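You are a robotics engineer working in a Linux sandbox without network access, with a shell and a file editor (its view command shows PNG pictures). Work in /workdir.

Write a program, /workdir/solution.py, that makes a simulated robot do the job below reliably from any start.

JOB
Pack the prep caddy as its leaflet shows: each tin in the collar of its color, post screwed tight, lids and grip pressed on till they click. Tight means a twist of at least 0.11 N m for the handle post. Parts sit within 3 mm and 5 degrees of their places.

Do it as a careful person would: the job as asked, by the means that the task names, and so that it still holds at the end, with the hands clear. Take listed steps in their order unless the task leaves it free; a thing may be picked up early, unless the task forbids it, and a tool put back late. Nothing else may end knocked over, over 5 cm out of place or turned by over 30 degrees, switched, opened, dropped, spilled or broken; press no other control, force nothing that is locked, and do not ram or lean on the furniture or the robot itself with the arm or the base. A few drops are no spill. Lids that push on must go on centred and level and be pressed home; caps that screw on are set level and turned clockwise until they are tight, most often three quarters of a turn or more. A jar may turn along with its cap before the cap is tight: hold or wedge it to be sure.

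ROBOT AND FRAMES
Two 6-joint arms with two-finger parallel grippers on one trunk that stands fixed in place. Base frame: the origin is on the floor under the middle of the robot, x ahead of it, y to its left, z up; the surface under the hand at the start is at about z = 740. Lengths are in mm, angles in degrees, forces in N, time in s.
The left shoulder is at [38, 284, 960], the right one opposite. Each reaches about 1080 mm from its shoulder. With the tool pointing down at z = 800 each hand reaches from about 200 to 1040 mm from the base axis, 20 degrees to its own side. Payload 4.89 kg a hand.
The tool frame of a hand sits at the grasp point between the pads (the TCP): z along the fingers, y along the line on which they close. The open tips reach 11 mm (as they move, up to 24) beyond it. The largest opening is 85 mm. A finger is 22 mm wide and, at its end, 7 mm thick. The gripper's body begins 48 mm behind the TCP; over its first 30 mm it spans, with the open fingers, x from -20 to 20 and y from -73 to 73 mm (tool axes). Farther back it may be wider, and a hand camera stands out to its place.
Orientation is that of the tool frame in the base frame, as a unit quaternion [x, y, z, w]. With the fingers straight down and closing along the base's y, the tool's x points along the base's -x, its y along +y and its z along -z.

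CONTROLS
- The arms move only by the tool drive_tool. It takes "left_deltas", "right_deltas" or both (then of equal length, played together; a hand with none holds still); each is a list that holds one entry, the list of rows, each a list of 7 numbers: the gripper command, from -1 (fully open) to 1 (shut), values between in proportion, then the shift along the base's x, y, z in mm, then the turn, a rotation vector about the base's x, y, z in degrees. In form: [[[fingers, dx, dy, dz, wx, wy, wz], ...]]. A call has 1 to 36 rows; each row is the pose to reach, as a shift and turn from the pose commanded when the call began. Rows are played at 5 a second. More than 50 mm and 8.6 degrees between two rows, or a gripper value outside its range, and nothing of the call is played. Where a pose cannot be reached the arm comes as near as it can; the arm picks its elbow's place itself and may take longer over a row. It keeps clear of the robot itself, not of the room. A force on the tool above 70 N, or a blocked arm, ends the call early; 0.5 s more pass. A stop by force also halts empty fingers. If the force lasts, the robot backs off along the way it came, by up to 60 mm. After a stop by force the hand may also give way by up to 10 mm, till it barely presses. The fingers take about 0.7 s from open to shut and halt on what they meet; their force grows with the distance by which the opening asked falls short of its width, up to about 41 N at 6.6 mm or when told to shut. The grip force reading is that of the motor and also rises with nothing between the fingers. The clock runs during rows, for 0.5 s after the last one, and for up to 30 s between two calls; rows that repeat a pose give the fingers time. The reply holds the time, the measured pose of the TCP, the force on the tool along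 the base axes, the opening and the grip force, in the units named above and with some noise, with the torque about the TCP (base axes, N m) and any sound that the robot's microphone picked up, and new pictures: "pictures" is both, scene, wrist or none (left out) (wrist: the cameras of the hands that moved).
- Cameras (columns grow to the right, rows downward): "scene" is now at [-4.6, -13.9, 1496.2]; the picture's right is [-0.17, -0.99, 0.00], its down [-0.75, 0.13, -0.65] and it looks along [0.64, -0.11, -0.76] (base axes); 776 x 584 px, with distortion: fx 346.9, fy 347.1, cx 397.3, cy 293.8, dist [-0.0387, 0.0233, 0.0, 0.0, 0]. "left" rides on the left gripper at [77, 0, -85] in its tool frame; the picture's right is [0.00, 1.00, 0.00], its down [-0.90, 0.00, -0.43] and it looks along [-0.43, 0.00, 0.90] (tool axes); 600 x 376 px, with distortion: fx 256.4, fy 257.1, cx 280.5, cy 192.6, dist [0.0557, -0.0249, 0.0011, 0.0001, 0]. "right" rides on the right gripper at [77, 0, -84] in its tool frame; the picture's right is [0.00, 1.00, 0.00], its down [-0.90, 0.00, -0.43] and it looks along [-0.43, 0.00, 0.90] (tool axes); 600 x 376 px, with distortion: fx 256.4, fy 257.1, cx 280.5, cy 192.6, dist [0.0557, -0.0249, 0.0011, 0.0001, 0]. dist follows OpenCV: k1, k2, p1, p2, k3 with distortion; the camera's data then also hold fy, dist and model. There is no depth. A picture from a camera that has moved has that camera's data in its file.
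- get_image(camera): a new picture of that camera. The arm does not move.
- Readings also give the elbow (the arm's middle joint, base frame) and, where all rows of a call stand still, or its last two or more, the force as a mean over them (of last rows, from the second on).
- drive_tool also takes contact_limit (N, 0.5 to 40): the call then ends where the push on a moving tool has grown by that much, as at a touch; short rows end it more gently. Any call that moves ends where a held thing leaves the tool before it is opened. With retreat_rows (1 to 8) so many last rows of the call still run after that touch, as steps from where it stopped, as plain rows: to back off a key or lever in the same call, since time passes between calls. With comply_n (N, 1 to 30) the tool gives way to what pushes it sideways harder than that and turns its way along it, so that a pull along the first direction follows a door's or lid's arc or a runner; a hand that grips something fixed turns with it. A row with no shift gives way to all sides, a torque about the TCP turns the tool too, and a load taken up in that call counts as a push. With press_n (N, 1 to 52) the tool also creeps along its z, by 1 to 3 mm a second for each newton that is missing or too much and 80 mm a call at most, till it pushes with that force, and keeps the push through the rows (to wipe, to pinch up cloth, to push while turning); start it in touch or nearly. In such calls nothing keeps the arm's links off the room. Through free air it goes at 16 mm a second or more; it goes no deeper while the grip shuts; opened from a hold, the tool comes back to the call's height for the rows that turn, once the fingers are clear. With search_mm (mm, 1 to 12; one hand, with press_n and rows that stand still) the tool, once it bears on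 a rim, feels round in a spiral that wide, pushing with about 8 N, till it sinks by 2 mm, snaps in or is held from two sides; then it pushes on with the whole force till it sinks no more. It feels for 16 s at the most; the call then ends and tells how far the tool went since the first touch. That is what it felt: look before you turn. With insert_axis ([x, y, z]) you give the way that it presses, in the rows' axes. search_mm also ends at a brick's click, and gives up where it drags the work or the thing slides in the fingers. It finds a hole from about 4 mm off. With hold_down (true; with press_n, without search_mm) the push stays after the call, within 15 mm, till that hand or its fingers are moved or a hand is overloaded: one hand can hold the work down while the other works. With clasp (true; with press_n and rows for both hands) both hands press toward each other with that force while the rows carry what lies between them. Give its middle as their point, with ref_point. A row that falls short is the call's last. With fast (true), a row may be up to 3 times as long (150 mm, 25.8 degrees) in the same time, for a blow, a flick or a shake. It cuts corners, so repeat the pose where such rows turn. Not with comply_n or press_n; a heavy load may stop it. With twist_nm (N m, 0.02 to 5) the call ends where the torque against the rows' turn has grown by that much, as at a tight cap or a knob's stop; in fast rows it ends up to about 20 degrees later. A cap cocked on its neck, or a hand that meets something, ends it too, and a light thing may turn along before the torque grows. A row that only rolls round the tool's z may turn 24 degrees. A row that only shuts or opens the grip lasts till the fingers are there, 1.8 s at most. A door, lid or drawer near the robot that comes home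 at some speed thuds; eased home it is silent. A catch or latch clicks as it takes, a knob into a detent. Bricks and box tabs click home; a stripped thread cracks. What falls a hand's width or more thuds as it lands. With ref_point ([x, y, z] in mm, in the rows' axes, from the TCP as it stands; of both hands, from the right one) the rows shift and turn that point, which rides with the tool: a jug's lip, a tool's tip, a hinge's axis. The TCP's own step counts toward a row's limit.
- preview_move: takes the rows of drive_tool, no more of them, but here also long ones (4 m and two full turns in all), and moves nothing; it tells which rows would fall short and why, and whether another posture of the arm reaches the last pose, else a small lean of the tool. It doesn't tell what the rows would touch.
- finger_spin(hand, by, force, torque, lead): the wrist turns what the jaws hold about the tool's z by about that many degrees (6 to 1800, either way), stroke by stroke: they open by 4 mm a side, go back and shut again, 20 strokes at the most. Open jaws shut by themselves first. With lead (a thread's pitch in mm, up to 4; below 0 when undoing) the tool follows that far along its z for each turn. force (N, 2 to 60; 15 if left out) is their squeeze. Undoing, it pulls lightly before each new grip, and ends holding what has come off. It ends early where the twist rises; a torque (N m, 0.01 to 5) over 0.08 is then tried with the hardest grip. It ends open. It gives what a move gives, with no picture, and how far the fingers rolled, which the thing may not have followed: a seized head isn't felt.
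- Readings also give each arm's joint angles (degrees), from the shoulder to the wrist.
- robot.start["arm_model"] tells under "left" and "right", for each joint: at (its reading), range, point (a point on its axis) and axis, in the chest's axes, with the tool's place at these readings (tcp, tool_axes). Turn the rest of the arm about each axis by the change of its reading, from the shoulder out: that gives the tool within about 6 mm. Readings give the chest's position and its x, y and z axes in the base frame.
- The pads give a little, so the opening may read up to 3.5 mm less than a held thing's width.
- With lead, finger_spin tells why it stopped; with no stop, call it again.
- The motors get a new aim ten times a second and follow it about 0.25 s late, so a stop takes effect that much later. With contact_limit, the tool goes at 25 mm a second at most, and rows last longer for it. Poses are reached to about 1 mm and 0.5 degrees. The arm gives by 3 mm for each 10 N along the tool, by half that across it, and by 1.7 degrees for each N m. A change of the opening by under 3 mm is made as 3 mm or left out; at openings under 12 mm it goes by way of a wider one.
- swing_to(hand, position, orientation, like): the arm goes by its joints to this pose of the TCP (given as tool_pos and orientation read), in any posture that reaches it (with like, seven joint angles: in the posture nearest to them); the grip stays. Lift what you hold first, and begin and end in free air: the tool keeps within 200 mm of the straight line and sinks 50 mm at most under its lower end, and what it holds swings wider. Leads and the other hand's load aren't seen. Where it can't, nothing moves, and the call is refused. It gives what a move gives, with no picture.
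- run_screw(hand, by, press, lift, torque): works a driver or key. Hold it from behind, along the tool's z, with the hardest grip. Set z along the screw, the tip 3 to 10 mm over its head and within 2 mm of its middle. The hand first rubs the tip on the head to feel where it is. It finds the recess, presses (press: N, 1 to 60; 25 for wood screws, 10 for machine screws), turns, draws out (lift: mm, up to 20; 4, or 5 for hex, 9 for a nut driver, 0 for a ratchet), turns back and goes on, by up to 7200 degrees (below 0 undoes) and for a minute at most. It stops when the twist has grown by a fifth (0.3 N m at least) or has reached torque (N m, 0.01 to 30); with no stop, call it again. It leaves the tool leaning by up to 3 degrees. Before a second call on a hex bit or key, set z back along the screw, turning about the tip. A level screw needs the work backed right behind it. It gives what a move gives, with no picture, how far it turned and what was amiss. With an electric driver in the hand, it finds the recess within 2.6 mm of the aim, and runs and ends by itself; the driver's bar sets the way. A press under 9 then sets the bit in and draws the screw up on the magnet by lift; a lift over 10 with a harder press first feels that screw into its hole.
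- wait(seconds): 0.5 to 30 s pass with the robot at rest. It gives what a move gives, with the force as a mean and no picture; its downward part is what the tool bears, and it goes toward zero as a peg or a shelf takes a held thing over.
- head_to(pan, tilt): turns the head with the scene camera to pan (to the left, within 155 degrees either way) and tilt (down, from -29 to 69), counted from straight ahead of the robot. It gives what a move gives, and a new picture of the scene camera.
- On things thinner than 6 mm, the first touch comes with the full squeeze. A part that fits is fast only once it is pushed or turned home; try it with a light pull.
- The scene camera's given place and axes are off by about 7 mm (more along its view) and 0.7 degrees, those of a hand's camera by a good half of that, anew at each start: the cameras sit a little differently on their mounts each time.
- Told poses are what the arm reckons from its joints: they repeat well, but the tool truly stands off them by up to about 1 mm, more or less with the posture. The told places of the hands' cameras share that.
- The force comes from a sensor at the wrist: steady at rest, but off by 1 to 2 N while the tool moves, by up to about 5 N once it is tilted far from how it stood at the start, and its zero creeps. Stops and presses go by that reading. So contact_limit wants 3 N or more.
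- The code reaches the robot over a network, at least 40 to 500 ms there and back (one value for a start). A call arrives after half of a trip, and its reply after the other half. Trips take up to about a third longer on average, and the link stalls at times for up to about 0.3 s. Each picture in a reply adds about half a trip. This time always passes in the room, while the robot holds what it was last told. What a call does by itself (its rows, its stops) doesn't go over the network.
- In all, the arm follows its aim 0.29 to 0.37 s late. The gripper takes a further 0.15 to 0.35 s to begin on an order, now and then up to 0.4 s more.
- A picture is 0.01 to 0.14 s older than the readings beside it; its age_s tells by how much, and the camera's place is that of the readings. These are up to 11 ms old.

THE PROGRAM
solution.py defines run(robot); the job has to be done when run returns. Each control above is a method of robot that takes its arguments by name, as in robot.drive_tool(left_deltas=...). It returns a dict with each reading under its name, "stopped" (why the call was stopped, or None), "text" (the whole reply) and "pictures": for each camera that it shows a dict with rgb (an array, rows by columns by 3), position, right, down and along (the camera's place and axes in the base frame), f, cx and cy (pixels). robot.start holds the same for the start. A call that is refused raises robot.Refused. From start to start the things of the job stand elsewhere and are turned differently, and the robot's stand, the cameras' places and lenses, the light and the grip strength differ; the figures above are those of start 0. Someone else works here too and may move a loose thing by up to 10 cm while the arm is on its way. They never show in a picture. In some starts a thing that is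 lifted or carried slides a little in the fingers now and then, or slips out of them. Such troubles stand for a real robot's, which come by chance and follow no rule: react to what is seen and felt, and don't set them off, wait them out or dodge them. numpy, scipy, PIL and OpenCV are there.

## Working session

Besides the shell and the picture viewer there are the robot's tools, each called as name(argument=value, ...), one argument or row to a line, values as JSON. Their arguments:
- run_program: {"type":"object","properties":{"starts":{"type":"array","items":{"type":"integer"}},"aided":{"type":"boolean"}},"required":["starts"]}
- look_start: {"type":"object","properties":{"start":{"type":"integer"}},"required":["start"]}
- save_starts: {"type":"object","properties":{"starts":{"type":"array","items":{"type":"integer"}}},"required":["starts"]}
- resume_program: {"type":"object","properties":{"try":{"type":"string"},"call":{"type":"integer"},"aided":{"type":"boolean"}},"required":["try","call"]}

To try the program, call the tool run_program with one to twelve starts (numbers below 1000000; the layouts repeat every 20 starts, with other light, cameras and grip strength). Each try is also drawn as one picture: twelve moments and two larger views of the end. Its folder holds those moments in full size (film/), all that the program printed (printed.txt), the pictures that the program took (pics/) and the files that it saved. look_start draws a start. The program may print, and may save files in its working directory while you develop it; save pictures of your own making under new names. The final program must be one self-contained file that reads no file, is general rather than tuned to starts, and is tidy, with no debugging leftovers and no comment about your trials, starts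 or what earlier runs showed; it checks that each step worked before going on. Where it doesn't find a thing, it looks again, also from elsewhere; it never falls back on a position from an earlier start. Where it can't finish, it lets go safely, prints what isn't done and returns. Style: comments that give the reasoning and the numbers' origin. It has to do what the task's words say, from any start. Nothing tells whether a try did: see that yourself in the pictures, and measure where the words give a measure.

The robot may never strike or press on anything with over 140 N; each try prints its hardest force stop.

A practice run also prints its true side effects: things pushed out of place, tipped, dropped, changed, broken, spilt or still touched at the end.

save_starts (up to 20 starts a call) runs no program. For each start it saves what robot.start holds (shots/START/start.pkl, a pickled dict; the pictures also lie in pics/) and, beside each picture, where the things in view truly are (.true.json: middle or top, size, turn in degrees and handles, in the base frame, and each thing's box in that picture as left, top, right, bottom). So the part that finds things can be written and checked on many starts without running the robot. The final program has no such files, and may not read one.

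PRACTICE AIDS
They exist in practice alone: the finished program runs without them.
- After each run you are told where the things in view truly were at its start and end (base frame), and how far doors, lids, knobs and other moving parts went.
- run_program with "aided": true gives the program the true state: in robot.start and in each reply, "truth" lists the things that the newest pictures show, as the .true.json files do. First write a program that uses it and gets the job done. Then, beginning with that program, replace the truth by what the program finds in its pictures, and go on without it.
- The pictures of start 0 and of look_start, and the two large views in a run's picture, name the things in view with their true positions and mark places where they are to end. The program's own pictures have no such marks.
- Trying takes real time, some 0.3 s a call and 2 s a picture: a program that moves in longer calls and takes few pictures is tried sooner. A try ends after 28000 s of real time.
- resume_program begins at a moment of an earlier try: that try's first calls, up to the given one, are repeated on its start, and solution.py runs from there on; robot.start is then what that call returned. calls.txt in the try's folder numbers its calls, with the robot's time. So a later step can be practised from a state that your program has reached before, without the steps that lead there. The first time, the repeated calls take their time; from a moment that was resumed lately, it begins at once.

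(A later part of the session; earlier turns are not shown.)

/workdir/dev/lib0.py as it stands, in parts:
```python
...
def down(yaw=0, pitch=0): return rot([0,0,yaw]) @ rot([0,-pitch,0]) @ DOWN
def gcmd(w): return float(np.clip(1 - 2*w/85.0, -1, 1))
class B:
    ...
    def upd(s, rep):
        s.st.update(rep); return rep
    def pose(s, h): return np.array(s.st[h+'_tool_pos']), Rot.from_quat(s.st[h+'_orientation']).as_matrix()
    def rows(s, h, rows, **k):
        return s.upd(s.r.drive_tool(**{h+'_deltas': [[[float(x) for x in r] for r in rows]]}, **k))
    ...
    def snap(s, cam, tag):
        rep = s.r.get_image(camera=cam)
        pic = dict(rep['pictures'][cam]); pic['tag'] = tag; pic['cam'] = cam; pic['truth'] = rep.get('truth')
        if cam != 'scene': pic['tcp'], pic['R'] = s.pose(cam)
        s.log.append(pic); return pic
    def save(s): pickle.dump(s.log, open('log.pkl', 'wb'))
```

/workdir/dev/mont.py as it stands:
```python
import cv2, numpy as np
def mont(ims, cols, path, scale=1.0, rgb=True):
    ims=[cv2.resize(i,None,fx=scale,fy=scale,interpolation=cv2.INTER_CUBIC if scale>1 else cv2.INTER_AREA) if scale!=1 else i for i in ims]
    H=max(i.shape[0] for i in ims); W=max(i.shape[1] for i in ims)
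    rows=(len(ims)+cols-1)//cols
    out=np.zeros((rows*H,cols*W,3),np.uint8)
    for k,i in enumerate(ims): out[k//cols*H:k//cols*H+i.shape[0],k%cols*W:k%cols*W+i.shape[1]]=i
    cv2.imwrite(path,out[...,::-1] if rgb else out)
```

View /workdir/pics/a.png

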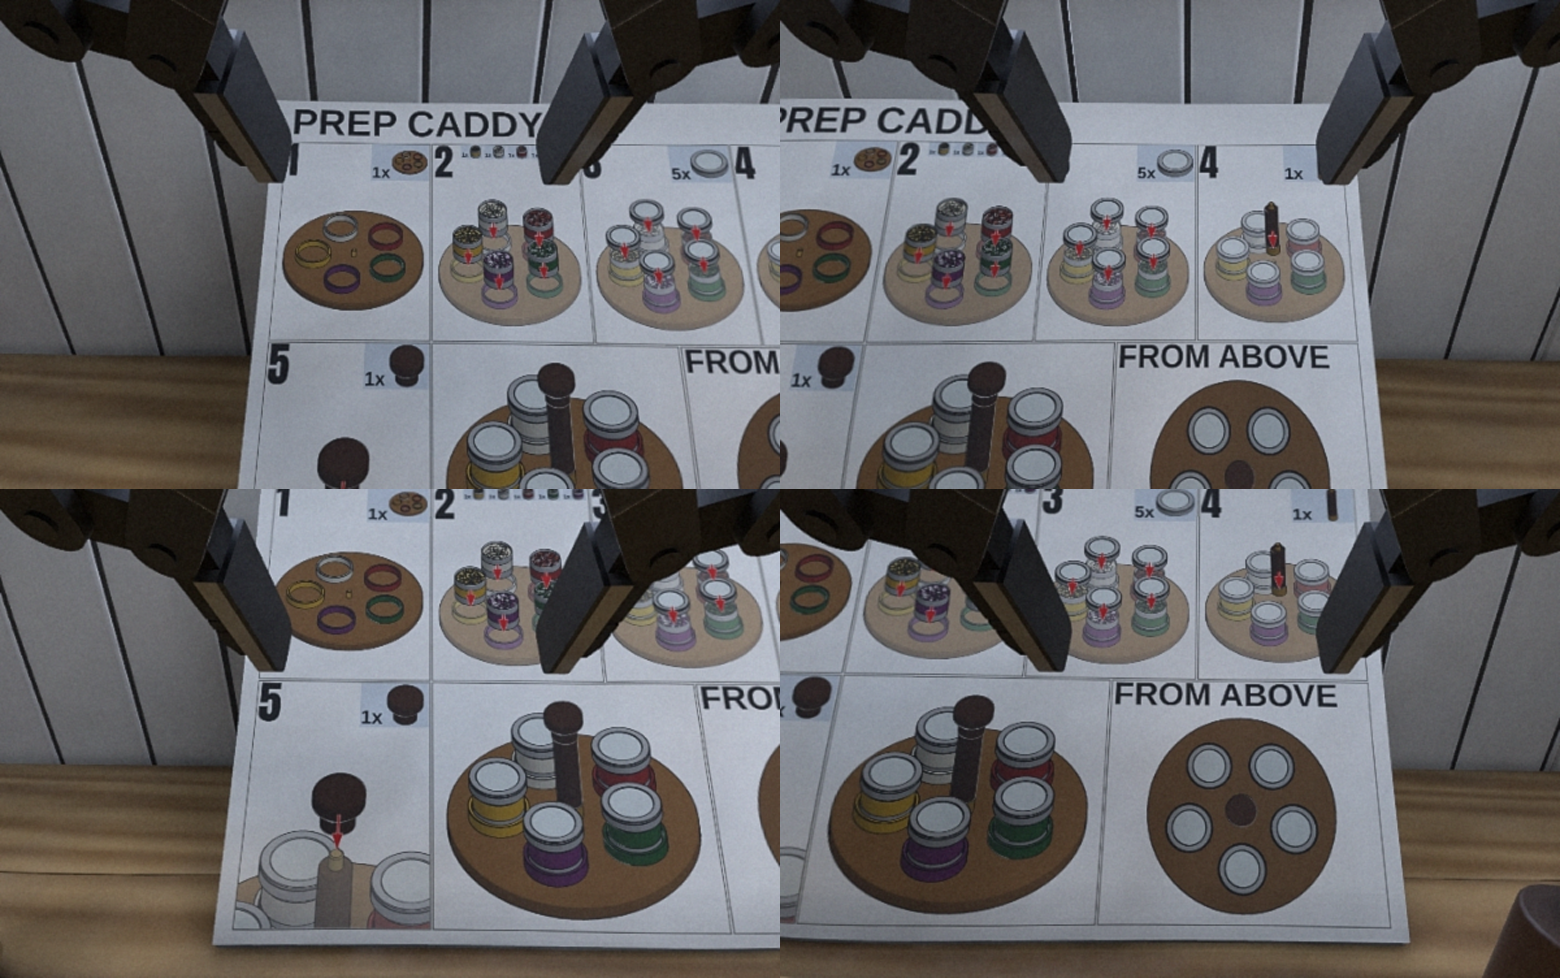

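View /workdir/pics/b.png

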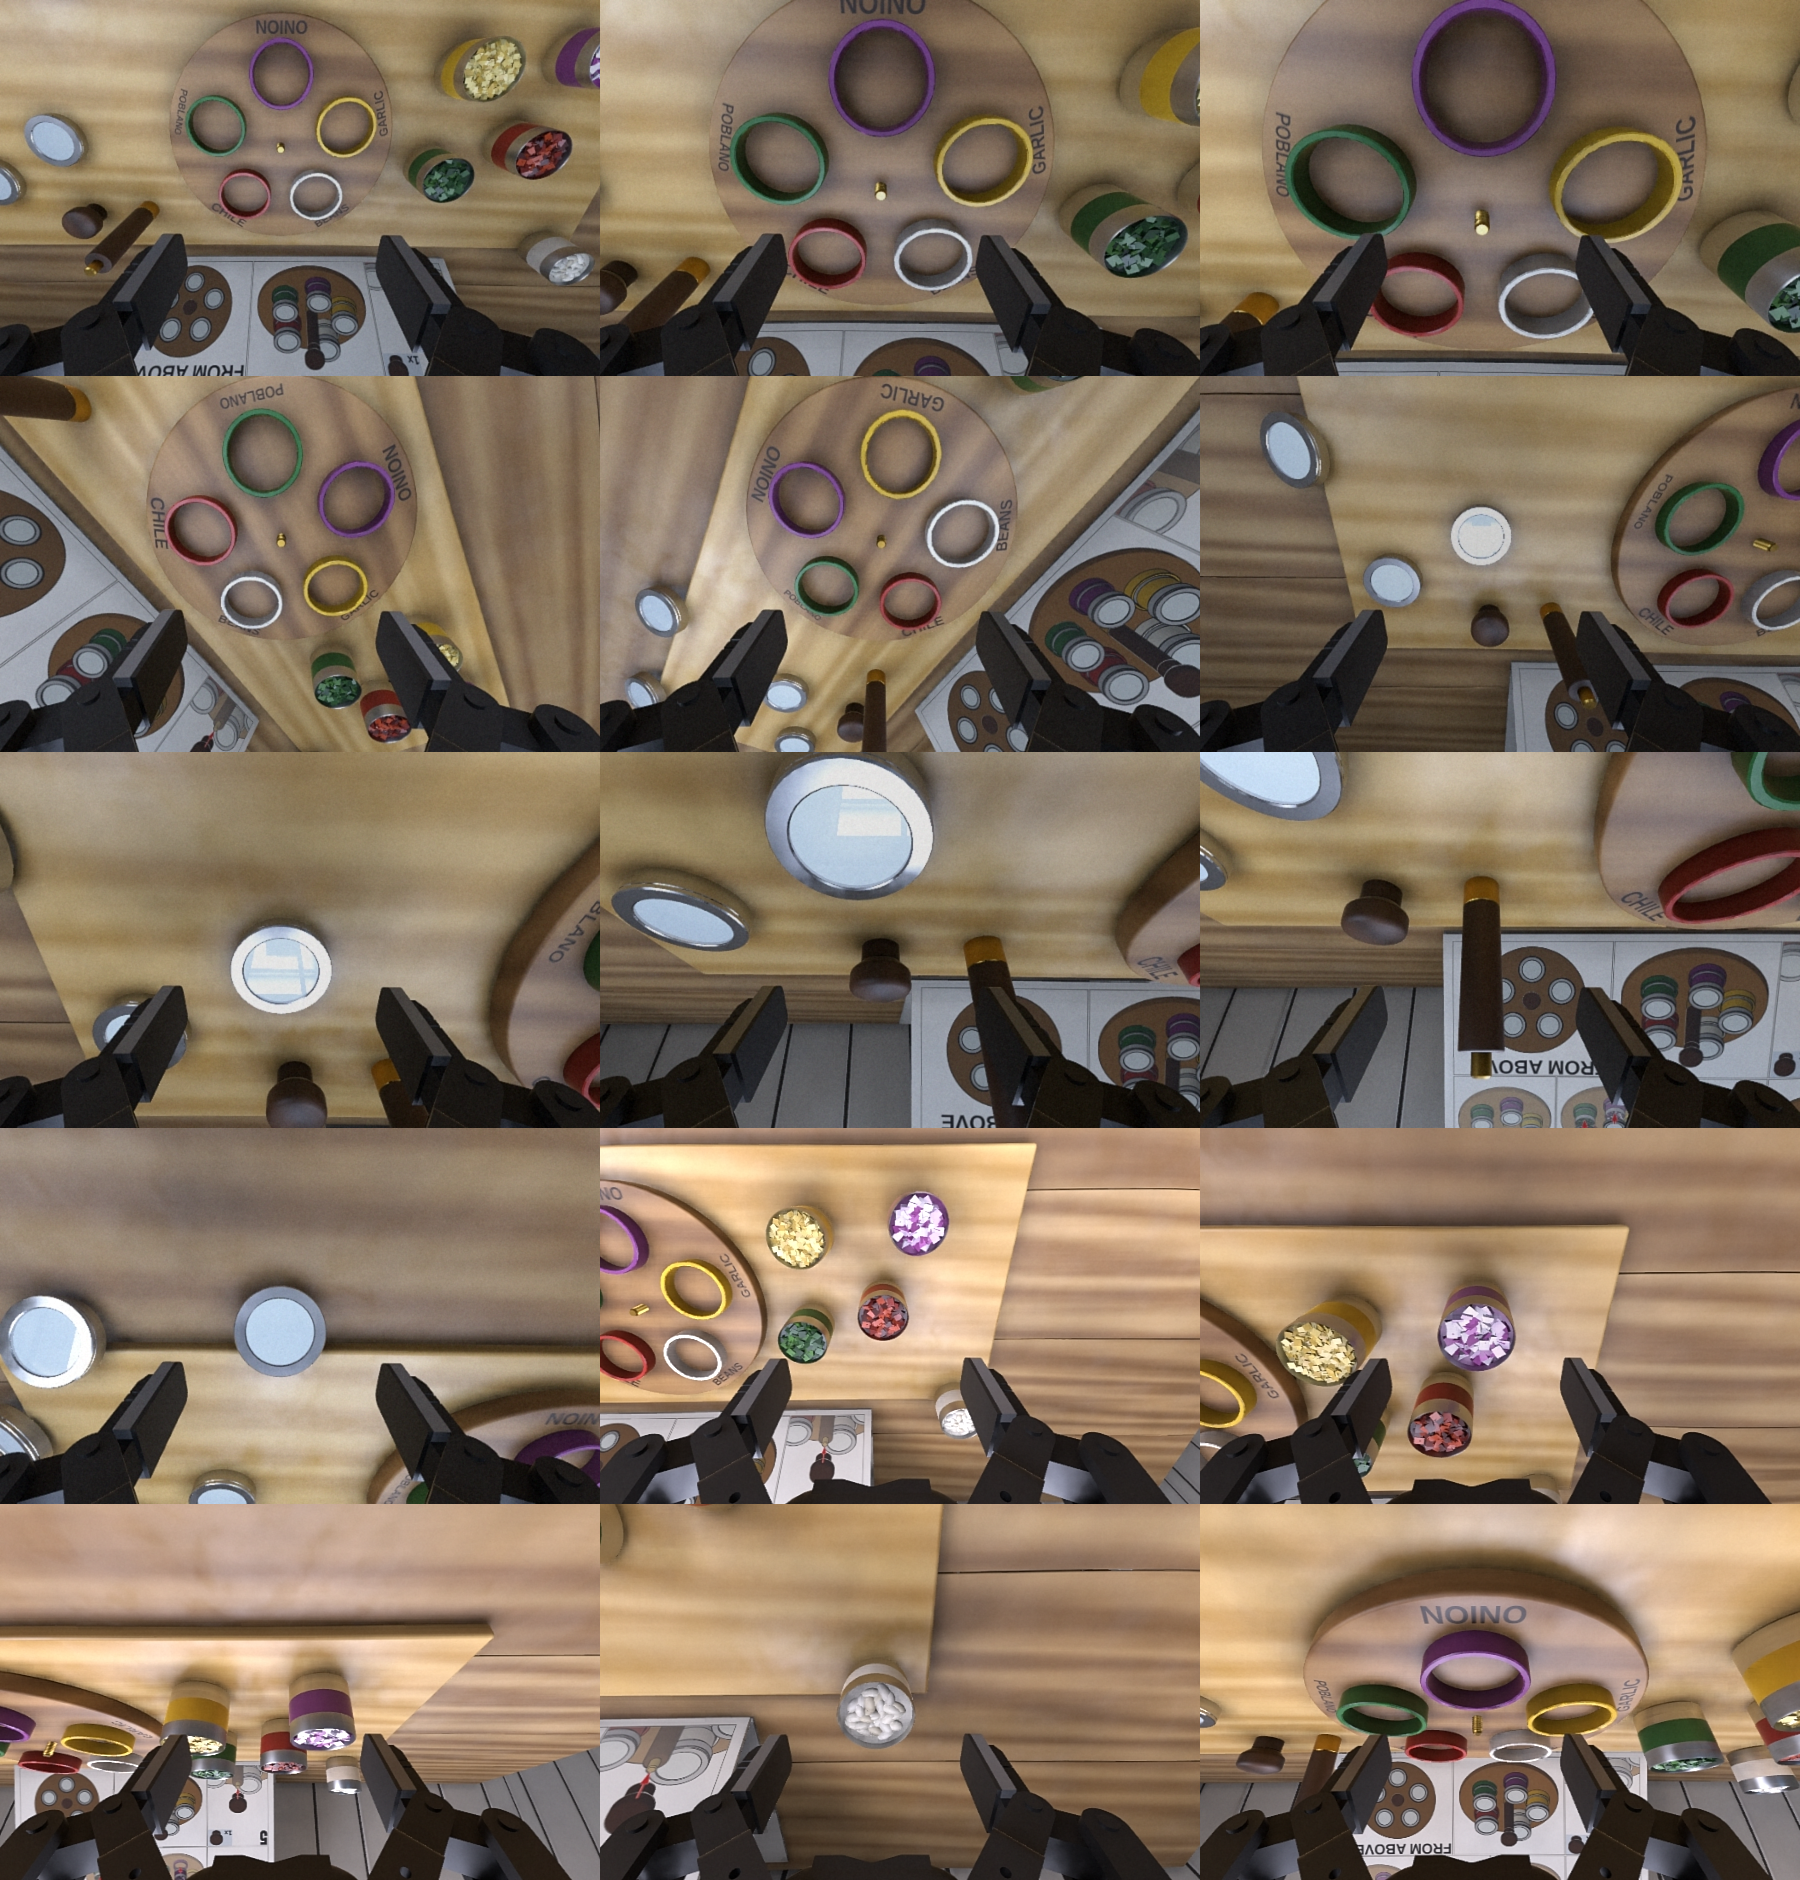

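```bash
cd /workdir && python3 -c "
import pickle,numpy as np
from scipy.spatial.transform import Rotation as Rot
np.set_printoptions(precision=3,suppress=True,linewidth=200)
for s in range(0,20,2):
    d=pickle.load(open(f'shots/{s}/start.pkl','rb'))
    for h in ('left','right'):
        p=d['pictures'][h]; R=Rot.from_quat(d[h+'_orientation']).as_matrix()
        if h=='left' or s<4: print(s,h,R.T@(p['position']-d[h+'_tool_pos']),R.T@p['along'],p['f'],p['cx'],p['cy'],p.get('dist'),p.get('model'),p['rgb'].shape)
    p=d['pictures']['scene'];print('   ',p['position'],p['f'],p.get('dist'),p.get('model'),p['rgb'].shape)
"
python3 -c "
import pickle,sys,numpy as np; sys.path.insert(0,'dev')
from mont import mont
L=pickle.load(open('runs/002_start0/log.pkl','rb'))
def c(i,x,y,w=75): return L[i]['rgb'][max(0,y-w):y+w,max(0,x-w):x+w]
mont([c(7,415,185),c(7,282,222),c(11,281,216),c(13,175,160),c(13,281,290),c(13,281,150),c(16,277,200),c(16,130,215),c(18,277,200),c(17,322,210),c(17,200,215),c(19,277,220)],4,'pics/a.png',2.6)
"
```

```text
0 left [ 77.3   0.5 -83.6] [-0.43   0.001  0.903] 256.4 280.5 192.6 [ 0.056 -0.025  0.001  0.     0.   ] radial (376, 600, 3)
0 right [ 77.1    -0.254 -84.2  ] [-0.431  0.001  0.902] 256.4 280.5 192.6 [ 0.056 -0.025  0.001  0.     0.   ] radial (376, 600, 3)
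    [  -4.6  -13.9 1496.2] 346.9 [-0.039  0.023  0.     0.     0.   ] radial (584, 776, 3)
2 left [ 77.   -0.5 -83.8] [-0.431  0.001  0.902] 256.4 280.5 192.6 [ 0.056 -0.025  0.001  0.     0.   ] radial (376, 600, 3)
2 right [ 76.668  -0.068 -84.147] [-0.432  0.001  0.902] 256.4 280.5 192.6 [ 0.056 -0.025  0.001  0.     0.   ] radial (376, 600, 3)
    [   0.6   -7.3 1503.1] 359.7 [-0.039  0.023  0.     0.     0.   ] radial (584, 776, 3)
4 left [ 76.899  -0.554 -83.5  ] [-0.43  -0.001  0.903] 256.4 280.5 192.6 [ 0.056 -0.025  0.001  0.     0.   ] radial (376, 600, 3)
    [   1.8    9.6 1505.4] 348.1 [-0.039  0.023  0.     0.     0.   ] radial (584, 776, 3)
6 left [ 77.6    -0.367 -83.299] [-0.432  0.002  0.902] 256.4 280.5 192.6 [ 0.056 -0.025  0.001  0.     0.   ] radial (376, 600, 3)
    [  -3.    -5.8 1497.2] 359.4 [-0.039  0.023  0.     0.     0.   ] radial (584, 776, 3)
8 left [ 77.068  -0.414 -83.745] [-0.43   0.001  0.903] 256.4 280.5 192.6 [ 0.056 -0.025  0.001  0.     0.   ] radial (376, 600, 3)
    [  -2.2   -1.1 1498.1] 403.2 [-0.039  0.023  0.     0.     0.   ] radial (584, 776, 3)
10 left [ 77.235  -0.3   -83.592] [-0.431 -0.001  0.902] 256.4 280.5 192.6 [ 0.056 -0.025  0.001  0.     0.   ] radial (376, 600, 3)
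    [  -4.7    4.8 1494.7] 406.1 [-0.039  0.023  0.     0.     0.   ] radial (584, 776, 3)
12 left [ 76.5   0.  -83.7] [-0.429  0.     0.903] 256.4 280.5 192.6 [ 0.056 -0.025  0.001  0.     0.   ] radial (376, 600, 3)
    [   0.5   -0.  1502.2] 387.5 [-0.039  0.023  0.     0.     0.   ] radial (584, 776, 3)
14 left [ 76.3     0.053 -83.6  ] [-0.43  -0.002  0.903] 256.4 280.5 192.6 [ 0.056 -0.025  0.001  0.     0.   ] radial (376, 600, 3)
    [   0.7   -3.  1502.7] 372.0 [-0.039  0.023  0.     0.     0.   ] radial (584, 776, 3)
16 left [ 77.701  -0.245 -83.4  ] [-0.431  0.001  0.902] 256.4 280.5 192.6 [ 0.056 -0.025  0.001  0.     0.   ] radial (376, 600, 3)
    [   0.2    1.6 1501.9] 335.9 [-0.039  0.023  0.     0.     0.   ] radial (584, 776, 3)
18 left [ 77.6  -0.3 -83.7] [-0.43  -0.     0.903] 256.4 280.5 192.6 [ 0.056 -0.025  0.001  0.     0.   ] radial (376, 600, 3)
    [   2.1   -1.6 1505. ] 334.2 [-0.039  0.023  0.     0.     0.   ] radial (584, 776, 3)
```

View /workdir/pics/a.png

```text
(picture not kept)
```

```bash
cd /workdir && cat > dev/meas.py <<'E'
import pickle,sys,numpy as np,cv2
sys.path.insert(0,'dev')
from mont import mont
from scipy.spatial.transform import Rotation as Rot
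from scipy.optimize import least_squares
from scipy.ndimage import gaussian_filter1d
np.set_printoptions(precision=2,suppress=True,linewidth=200)
def proj(p,cal,X):
    R=np.c_[p['right'],p['down'],p['along']]; C=p['position']+R@cal[:3]; R=R@Rot.from_rotvec(cal[3:6],degrees=True).as_matrix()
    q=(X-C)@R; x=q[...,0]/q[...,2]; y=q[...,1]/q[...,2]; r2=x*x+y*y; k1,k2,p1,p2,k3=p['dist']
    s=1+k1*r2+k2*r2*r2; fs=1+(cal[6] if len(cal)>6 else 0)/100
    return np.stack([fs*p['f']*(x*s+2*p1*x*y+p2*(r2+2*x*x))+p['cx'],fs*p['fy']*(y*s+p1*(r2+2*y*y)+2*p2*x*y)+p['cy']],-1)
def feat(p):
    if 'F' not in p:
        l=np.log(cv2.GaussianBlur(p['rgb'].astype(np.float32),(0,0),0.6)+12)
        p['F']=np.dstack([0.5*l.mean(2),l[...,0]-l[...,1],l[...,2]-l[...,1]])
    return p['F']
def edges(p,uv,n,R):
    s=np.arange(-R-1,R+1.01,0.5); q=(uv[:,None]+n[:,None]*s[None,:,None]).astype(np.float32)
    pr=cv2.remap(feat(p),q[...,0],q[...,1],cv2.INTER_LINEAR,borderMode=cv2.BORDER_REPLICATE)
    g=np.linalg.norm(pr[:,2:]-pr[:,:-2],axis=2); s=s[1:-1]
    k=np.clip(g.argmax(1),1,len(s)-2); i=np.arange(len(k)); a,b,c=g[i,k-1],g[i,k],g[i,k+1]
    d=s[k]+0.5*np.clip(0.5*(a-c)/np.minimum(a-2*b+c,-1e-6),-1,1)
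    ok=(b>0.04)&(b>=a)&(b>=c)&(uv[:,0]>3)&(uv[:,0]<596)&(uv[:,1]>3)&(uv[:,1]<372)&~((uv[:,1]>228)&((uv[:,0]<195)|(uv[:,0]>355)))
    return d,ok
th=np.linspace(0,2*np.pi,60,endpoint=False); U=np.c_[np.cos(th),np.sin(th),0*th]
def fit(views,circles,x0,prior,cal=None,Rs=(10,7,4,3,2,2)):
    x=np.array(x0,float)
    for R in Rs:
        obs=[]
        for p in views:
            c=x[:7] if cal is None else cal
            for j,(ctr,r,side) in enumerate(circles(x)):
                P=ctr+r*U; uv=proj(p,c,P); t=np.roll(uv,-1,0)-np.roll(uv,1,0); n=np.c_[t[:,1],-t[:,0]]; n/=np.linalg.norm(n,axis=1)[:,None]
                d,ok=edges(p,uv,n,R); v=p['position']-P; f=(v*U).sum(1)/np.linalg.norm(v,axis=1)
                if side: ok&=f*side>0.1
                obs.append((p,j,ok,(uv+d[:,None]*n)[ok],n[ok]))
        def res(x):
            cs=circles(x); c=x[:7] if cal is None else cal
            return np.concatenate([((proj(p,c,cs[j][0]+cs[j][1]*U[ok])-e)*n).sum(1) for p,j,ok,e,n in obs]+[prior(x)])
        x=least_squares(res,x,loss='cauchy',f_scale=R/5).x
    r=res(x); print('n',len(r),'mad',np.median(abs(r)))
    return x
if __name__=='__main__':
    L=pickle.load(open('runs/002_start0/log.pkl','rb'))
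    def circles(x):
        cx,cy,zt,yaw,Rc,ro,ri,h,rib=x[7:]
        out=[]
        for k in range(5):
            a=np.radians(yaw+72*k); c=np.array([cx+Rc*np.cos(a),cy+Rc*np.sin(a),zt])
            out+=[(c,ro,-1),(c-[0,0,h],ro,1),(c,ri,1),(c-[0,0,h],rib,-1)]
        return out
    x0=np.array([0,0,0,0,0,0,0,623,-45,780,180,64,28.5,25,12,25.])
    for fs in (0.001,2):
        sg=np.array([3,3,3,.5,.5,.5,fs,5,5,5,2,5,3,3,4,3])
        x=fit(L[5:11]+[L[14]],circles,x0,lambda x:(x-x0)/sg*.3,Rs=(10,10,7,7,4,3,2,2,1.5)); print(x[:7],x[7:])
        if fs<1: cal=x[:7]; xx=x
    np.save('dev/cal_r.npy',cal)
    ims=[]
    for p in (L[7],L[8]):
        im=cv2.resize(p['rgb'],None,fx=2,fy=2,interpolation=cv2.INTER_CUBIC)
        for c,r,s in circles(xx):
            for u in proj(p,cal,c+r*U): cv2.circle(im,tuple(np.round(u*2+.5).astype(int)),1,(0,255,255),-1)
        ims.append(im[:600,150:1000])
    mont(ims,2,'pics/a.png')
E
python3 dev/meas.py
```

```text
n 2041 mad 0.3922607666565994
[  0.06 -20.26  53.22  -0.1   -0.11  -0.44   0.  ] [623.43 -45.49 727.28 179.92  66.02  24.75  28.49  14.85  26.81]
n 2042 mad 0.3898042479611942
[  0.04 -19.77  52.06  -0.1   -0.1   -0.44   0.07] [623.44 -45.49 728.44 179.93  66.02  24.75  28.5   14.8   26.74]
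```

View /workdir/pics/a.png

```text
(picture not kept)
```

```bash
cd /workdir && python3 - <<'E'
s=open('dev/meas.py').read()
s=s.replace("return np.concatenate([((proj(p,c,cs[j][0]+cs[j][1]*U[ok])-e)*n).sum(1) for p,j,ok,e,n in obs]+[prior(x)])",
"r=np.concatenate([((proj(p,c,cs[j][0]+cs[j][1]*U[ok])-e)*n).sum(1) for p,j,ok,e,n in obs]); k=R/5\n            return np.r_[np.sign(r)*k*np.sqrt(np.log1p((r/k)**2)),prior(x)]").replace("least_squares(res,x,loss='cauchy',f_scale=R/5)","least_squares(res,x)")
s=s[:s.index("if __name__")]
open('dev/meas.py','w').write(s)
E
cat > dev/m2.py <<'E'
from meas import *
L=pickle.load(open('runs/002_start0/log.pkl','rb'))
def circles(x):
    cx,cy,zt,yaw,Rc,ro,ri,h,rib=x[7:]
    out=[]
    for k in range(5):
        a=np.radians(yaw+72*k); c=np.array([cx+Rc*np.cos(a),cy+Rc*np.sin(a),zt])
        out+=[(c,ro,-1),(c-[0,0,h],ro,1),(c,ri,1),(c-[0,0,h],rib,-1)]
    return out
x0=np.array([0,0,0,0,0,0,0,623,-45,780,180,66,28.5,24.75,12,24.75])
cals={}
for nm,V in (('r',L[5:11]+[L[14]]),('l',[L[15],L[16],L[17],L[19]])):
    sg=np.array([3,3,3,.5,.5,.5,.001,.5,.5,.5,2,.001,.001,.001,.001,.001])
    if nm=='l': sg[7:]=.001
    x=fit(V,circles,x0,lambda x:(x-x0)/sg,Rs=(10,10,7,7,4,3))
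    if nm=='r': sg[11:]=2
    x=fit(V,circles,x,lambda x:(x-x0)/sg,Rs=(3,2,2,1.5)); print(x[:7],x[7:]); cals[nm]=x[:7]; x0[7:]=x[7:]
pickle.dump(cals,open('dev/cals.pkl','wb'))
def part(V,cal,c,cs,name):
    x0=np.r_[c,np.ravel([(r,h) for r,h,s in cs])].astype(float)
    f=lambda x:[(np.array([x[0],x[1],752+x[3+2*i]]),x[2+2*i],cs[i][2]) for i in range(len(cs))]
    x=fit(V,f,x0,lambda x:(x-x0)/5,cal=cal,Rs=(4,3,3,2,2)); print(name,x); return f(x)
lid=part([L[5],L[10],L[11],L[12],L[13]],cals['r'],[623,-280],[(20,12,0),(27,12,-1)],'lid')
part([L[15],L[16],L[17]],cals['l'],[542,223],[(24,46,0),(24,15,1),(24,34,1)],'onion')
part([L[15],L[16],L[17]],cals['l'],[623,195],[(24,46,0),(24,15,1),(24,34,1)],'chile')
part([L[5],L[6],L[8]],cals['r'],[649,117],[(24,46,0),(24,15,1),(24,34,1)],'pob')
part(L[5:10],cals['r'],[623,-45],[(114,15,-1),(3,30,0)],'caddy')
# side elevations through each part's axis, 5 px a mm
def elev(p,cal,c,w,h0,h1):
    d=np.array(c)-p['position'][:2]; d/=np.linalg.norm(d); e=np.array([-d[1],d[0],0])
    a,z=np.meshgrid(np.arange(-w,w,.2),np.arange(h1,h0,-.2))
    q=proj(p,cal,np.r_[c,752]+a[...,None]*e+z[...,None]*[0,0,1]).astype(np.float32)
    im=cv2.remap(p['rgb'],q[...,0],q[...,1],cv2.INTER_CUBIC); im=(255*(im/255)**.65).astype(np.uint8)
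    im[::25,::5]=(0,255,255); im[::5,::25]=(0,255,255)
    for k in range(h0,h1,10): cv2.putText(im,str(k),(0,(h1-k)*5),0,.4,(255,255,255))
    return im
mont([elev(L[13],cals['r'],[708,-205],30,-10,120),np.vstack([elev(L[13],cals['r'],[713,-270],30,-10,50),elev(L[12],cals['r'],[713,-270],30,-10,50)]),np.vstack([elev(L[19],cals['l'],[713,-270],30,-10,50),elev(L[19],cals['l'],[623,-45],30,-10,50)])],3,'pics/a.png')
E
python3 dev/m2.py
```

```text
n 2057 mad 0.35842606588868064
n 2386 mad 0.22354640232132467
[-0.01  2.09  5.43 -0.14 -0.11 -0.46  0.  ] [623.35 -45.49 780.1  179.93  66.03  28.36  24.83  11.7   24.97]
n 739 mad 0.33221875886788416
n 743 mad 0.23270167866630007
[ 2.31  2.54 -8.33 -0.44 -0.15  0.21 -0.  ] [623.35 -45.49 780.1  179.93  66.03  28.36  24.83  11.7   24.97]
n 397 mad 0.34400262377603485
lid [ 623.11 -280.44   20.29   11.57   26.68   11.62]
n 262 mad 0.22887635456440852
onion [542.52 222.53  23.06  45.32  24.01  15.9   24.35  33.47]
n 300 mad 0.2327713373058463
chile [623.1  194.57  22.82  45.51  23.97  16.01  24.23  33.3 ]
n 261 mad 0.20565395598117192
pob [649.36 116.48  22.73  45.38  23.68  15.48  24.42  33.38]
n 456 mad 0.19448168060297782
caddy [623.34 -45.48 113.67  14.58   3.19  29.28]
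```

View /workdir/pics/a.png

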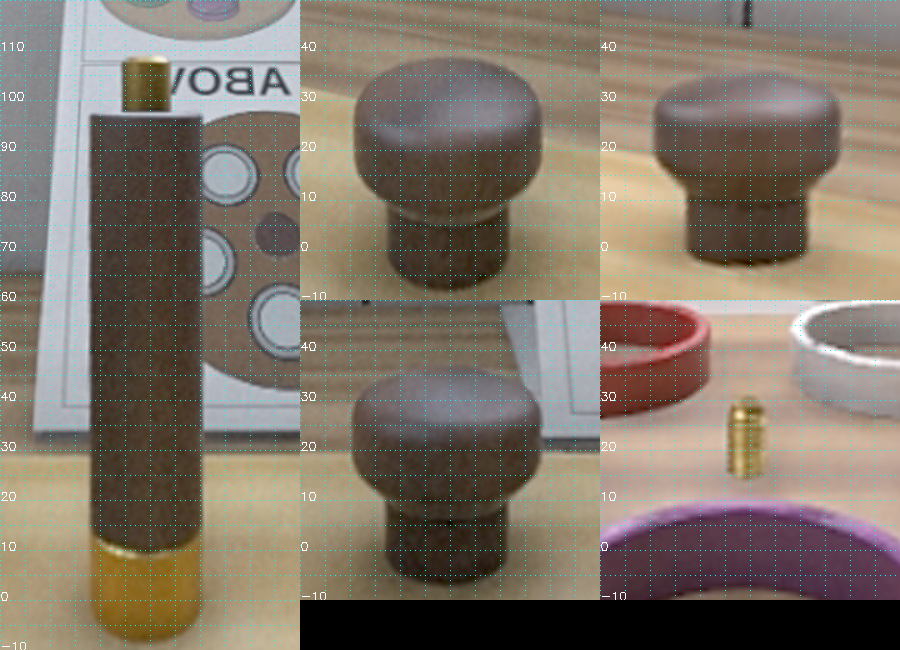

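```bash
cd /workdir && cat > dev/e2.py <<'E'
STD=('time_s','left_','right_','chest','head')
def extra(rep):
    t=[l for l in rep['text'].split('\n') if not l.startswith(STD) or 'mean' in l]
    if t: print('   >>',t, [k for k in rep if not k.startswith(STD) and k not in('text','stopped','pictures','truth')])
def run(robot):
    b = B(robot)
    def go(*a,**k):
        r=b.go(*a,**k); extra(r); return r
    C=np.array([623.35,-45.5])
    col=lambda k: C+66*np.array([np.cos(np.radians(180+72*k)),np.sin(np.radians(180+72*k))])
    tins=[((542.4,222.5),0,0),((649.3,116.5),1,1.2),((623.3,194.5),2,2),((756,285),3,3),((553.3,124.5),4,0)]
    h='left'
    for (x,y),k,off in tins:
        print('TIN',k,off)
        go(h,[x,y,860],down(),g=-1); b.snap(h,'pre')
        go(h,[x,y,793],down()); go(h,[x,y,793],down()); go(h,g=1); go(h,[x,y,880]); b.snap(h,'held')
        c=col(k)+[off,0]
        go(h,[*c,880]); go(h,[*c,826],down()); go(h,[*c,826]); b.snap(h,'over')
        r=go(h,[*c,805],step=3,contact_limit=6)
        if b.pose(h)[0][2]>813:
            r=b.rows(h,[[1,0,0,0,0,0,0]]*5,press_n=12,search_mm=4); extra(r); print(b.pose(h)[0],r[h+'_ft_force'],r['time_s'])
        b.snap(h,'in')
        go(h,g=gcmd(60)); go(h,[*c,880]); b.snap(h,'after')
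    go(h,[520,250,980])
    h='right'
    for (x,y),k,off in [((623.3,-280.5),0,0),((671,-365),1,2)]:
        print('LID',k,off)
        go(h,[x,y,900],down(),g=gcmd(72)); go(h,[x,y,800]); b.snap(h,'pre')
        go(h,g=gcmd(60)); go(h,[x,y,780]); go(h,[x,y,765],step=2,contact_limit=4)
        go(h,[x,y,775.5]); go(h,g=1); go(h,[x,y,900]); b.snap(h,'held')
        c=col(k)+[off,0]
        go(h,[560,-150,900]); go(h,[*c,870]); go(h,[*c,845],down()); go(h,[*c,845]); b.snap(h,'over')
        go(h,[*c,820],step=2,contact_limit=5)
        if off:
            r=b.rows(h,[[1,0,0,0,0,0,0]]*5,press_n=45,search_mm=4); extra(r); print(b.pose(h)[0],r[h+'_ft_force'],r['time_s'])
        else:
            for i in range(12):
                r=b.rows(h,[[1,0,0,-2,0,0,0]]*3); extra(r); print(b.pose(h)[0],r[h+'_ft_force'])
                if abs(r[h+'_ft_force'][2])>48: break
        b.snap(h,'in')
        go(h,b.pose(h)[0]+[0,0,10]); go(h,g=gcmd(66)); go(h,[*c,900]); b.snap(h,'after'); go(h,[560,-150,900])
    print('POST')
    P=[708.35,-205.5]
    go(h,[*P,920],down(),g=gcmd(50)); b.snap(h,'pre'); go(h,[*P,838]); go(h,g=1); go(h,[*P,920]); b.snap(h,'held')
    go(h,[*C,920]); go(h,[*C,873],down()); go(h,[*C,873]); b.snap(h,'over')
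    go(h,[*C,850],step=2,contact_limit=5); b.snap(h,'in')
    for i in range(2):
        r=b.upd(robot.finger_spin(hand=h,by=1440,force=30,torque=0.2,lead=1.25)); extra(r); print(b.pose(h)[0],r['stopped'],r[h+'_ft_force'],r[h+'_torque'],r[h+'_finger_gap'],r['time_s'],r['right_joint angles'])
        b.snap(h,'spun')
    go(h,g=gcmd(50)); go(h,[*C,930]); go(h,[*C,930],down()); b.snap(h,'after')
    print('GRIP')
    P=[713.35,-270.5]
    go(h,[*P,930],g=gcmd(65)); go(h,[*P,830]); b.snap(h,'pre'); go(h,[*P,782]); go(h,g=1); go(h,[*P,930]); b.snap(h,'held')
    go(h,[*C,930]); go(h,[*C,915],down()); go(h,[*C,915]); b.snap(h,'over')
    go(h,[*C,890],step=2,contact_limit=5)
    for i in range(14):
        r=b.rows(h,[[1,0,0,-2,0,0,0]]*3); extra(r); print(b.pose(h)[0],r[h+'_ft_force'])
        if abs(r[h+'_ft_force'][2])>48: break
    go(h,b.pose(h)[0]+[0,0,10]); go(h,g=gcmd(60)); go(h,[*C,970]); b.snap(h,'after')
    go(h,[520,-300,1000]); b.snap('scene','end')
    b.save()
E
sed -i "s/print(h, 't', rep\['time_s'\].*/print(h[0], rep['time_s'], p1, 'e', np.round(p1-p0-d, 1), 'F', rep[h+'_ft_force'], 'gap', rep[h+'_finger_gap'], rep[h+'_grip_force'], rep['stopped'] or '')/" dev/lib0.py
cat dev/lib0.py dev/e2.py > solution.py
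```

```text
(no output)
```

run_program(
  starts=[0],
  aided=true,
)

```text
start 0: the program ran to its end; ended at 348 s after 193 calls; force stops 0; side effects: none; picture: runs/003_start0/film.png
truly, at the start (base frame, mm): tin of diced onion middle [542.0, 223.0, 775.0], turned 20.0 degrees; tin of diced poblano middle [649.0, 117.0, 775.0], turned 137.0 degrees; tin of diced chile middle [623.0, 195.0, 775.0], turned -90.0 degrees; tin of white beans middle [756.0, 285.0, 775.0], turned -37.0 degrees; tin of minced garlic middle [553.0, 125.0, 775.0], turned -90.0 degrees; window lid middle [468.0, -233.0, 754.0], turned 174.0 degrees; window lid middle [474.0, -369.0, 755.0], turned -16.0 degrees; window lid middle [623.0, -280.0, 758.0], turned -90.0 degrees; window lid middle [558.0, -428.0, 754.0], turned 82.0 degrees; window lid middle [671.0, -365.0, 758.0], turned -34.0 degrees; handle post middle [708.0, -205.0, 806.0], turned -90.0 degrees; ball grip middle [713.0, -270.0, 769.0], turned -90.0 degrees; prep caddy middle [623.0, -45.0, 767.0], turned -90.0 degrees; bamboo prep board middle [623.0, -45.0, 752.0], turned -90.0 degrees; caddy leaflet middle [883.0, -30.0, 873.0], turned -90.0 degrees
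truly, at the end (base frame, mm): tin of diced onion middle [557.0, -45.0, 791.0], turned 20.0 degrees; tin of diced poblano middle [603.0, -108.0, 791.0], turned 140.0 degrees; tin of diced chile middle [678.0, -83.0, 791.0], turned -90.0 degrees; tin of white beans middle [678.0, -7.0, 791.0], turned -38.0 degrees; tin of minced garlic middle [603.0, 17.0, 791.0], turned -90.0 degrees; window lid middle [468.0, -233.0, 754.0], turned 175.0 degrees; window lid middle [474.0, -369.0, 755.0], turned -15.0 degrees; window lid middle [557.0, -45.0, 811.0], turned -90.0 degrees; window lid middle [558.0, -429.0, 754.0], turned 81.0 degrees; window lid middle [603.0, -108.0, 811.0], turned -28.0 degrees; handle post middle [624.0, -45.0, 823.0], turned -86.0 degrees; ball grip middle [624.0, -45.0, 884.0], turned -90.0 degrees; prep caddy middle [624.0, -45.0, 767.0], turned -90.0 degrees; bamboo prep board middle [623.0, -45.0, 752.0], turned -90.0 degrees
right joints allow a turn about the tool's z of"]
[623.4 -45.2 895.1] [-6.0, -3.2, 29.7]
   >> ['left_mean force: [-0.61, -0.41, 0.2]', 'right_mean force: [-6.04, -3.57, 29.7]', "right joints allow a turn about the tool's z of: [150.0, -190.0]"] ["right joints allow a turn about the tool's z of"]
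[623.9 -45.1 892.9] [-6.1, -3.4, 29.7]
   >> ['left_mean force: [-0.57, -0.38, 0.18]', 'right_mean force: [-4.37, -3.91, 29.89]', "right joints allow a turn about the tool's z of: [150.0, -190.0]"] ["right joints allow a turn about the tool's z of"]
[624.1 -45.2 891.4] [-4.2, -3.8, 29.8]
   >> ['left_mean force: [-0.58, -0.4, 0.17]', 'right_mean force: [-3.67, -1.87, 29.73]', "right joints allow a turn about the tool's z of: [150.0, -190.0]"] ["right joints allow a turn about the tool's z of"]
[624.6 -45.1 890.1] [-3.6, -1.8, 29.6]
   >> ['left_mean force: [-0.56, -0.36, 0.13]', 'right_mean force: [-3.4, -1.48, 29.77]', "right joints allow a turn about the tool's z of: [150.0, -190.0]"] ["right joints allow a turn about the tool's z of"]
[624.6 -45.  887.8] [-3.1, -1.3, 30.0]
   >> ['left_mean force: [-0.53, -0.34, 0.1]', 'right_mean force: [-3.48, -1.54, 29.81]', "right joints allow a turn about the tool's z of: [150.0, -190.0]"] ["right joints allow a turn about the tool's z of"]
[624.7 -45.1 886.5] [-3.4, -1.4, 29.7]
   >> ['left_mean force: [-0.51, -0.34, 0.14]', 'right_mean force: [-1.23, -1.69, 30.01]', "right joints allow a turn about the tool's z of: [150.0, -190.0]"] ["right joints allow a turn about the tool's z of"]
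[624.9 -45.  884.4] [-1.3, -1.6, 30.0]
r 341.6 [624.8 -45.1 884.4] e [ -0.1  -0.1 -10. ] F [0.6, 0.5, 9.9] gap 37.2 41.1 
   >> ["right joints allow a turn about the tool's z of: [150.0, -190.0]"] ["right joints allow a turn about the tool's z of"]
r 343.6 [624.8 -45.1 884.5] e [0.  0.  0.1] F [-0.3, -0.3, 0.2] gap 60.1 0.0 
   >> ['left_mean force: [-0.58, -0.64, 0.13]', 'right_mean force: [-0.1, -0.14, 0.31]', "right joints allow a turn about the tool's z of: [150.0, -190.0]"] ["right joints allow a turn about the tool's z of"]
r 344.9 [622.3 -45.7 964.9] e [-1.1 -0.2 -5.1] F [-0.3, -0.2, -0.5] gap 60.1 0.1 
   >> ["right joints allow a turn about the tool's z of: [150.0, -190.0]"] ["right joints allow a turn about the tool's z of"]
r 347.2 [ 519.6 -299.8  999.5] e [-0.4  0.2 -0.5] F [-0.4, 0.2, 0.1] gap 60.1 0.1 
   >> ["right joints allow a turn about the tool's z of: [170.0, -170.0]"] ["right joints allow a turn about the tool's z of"]
```

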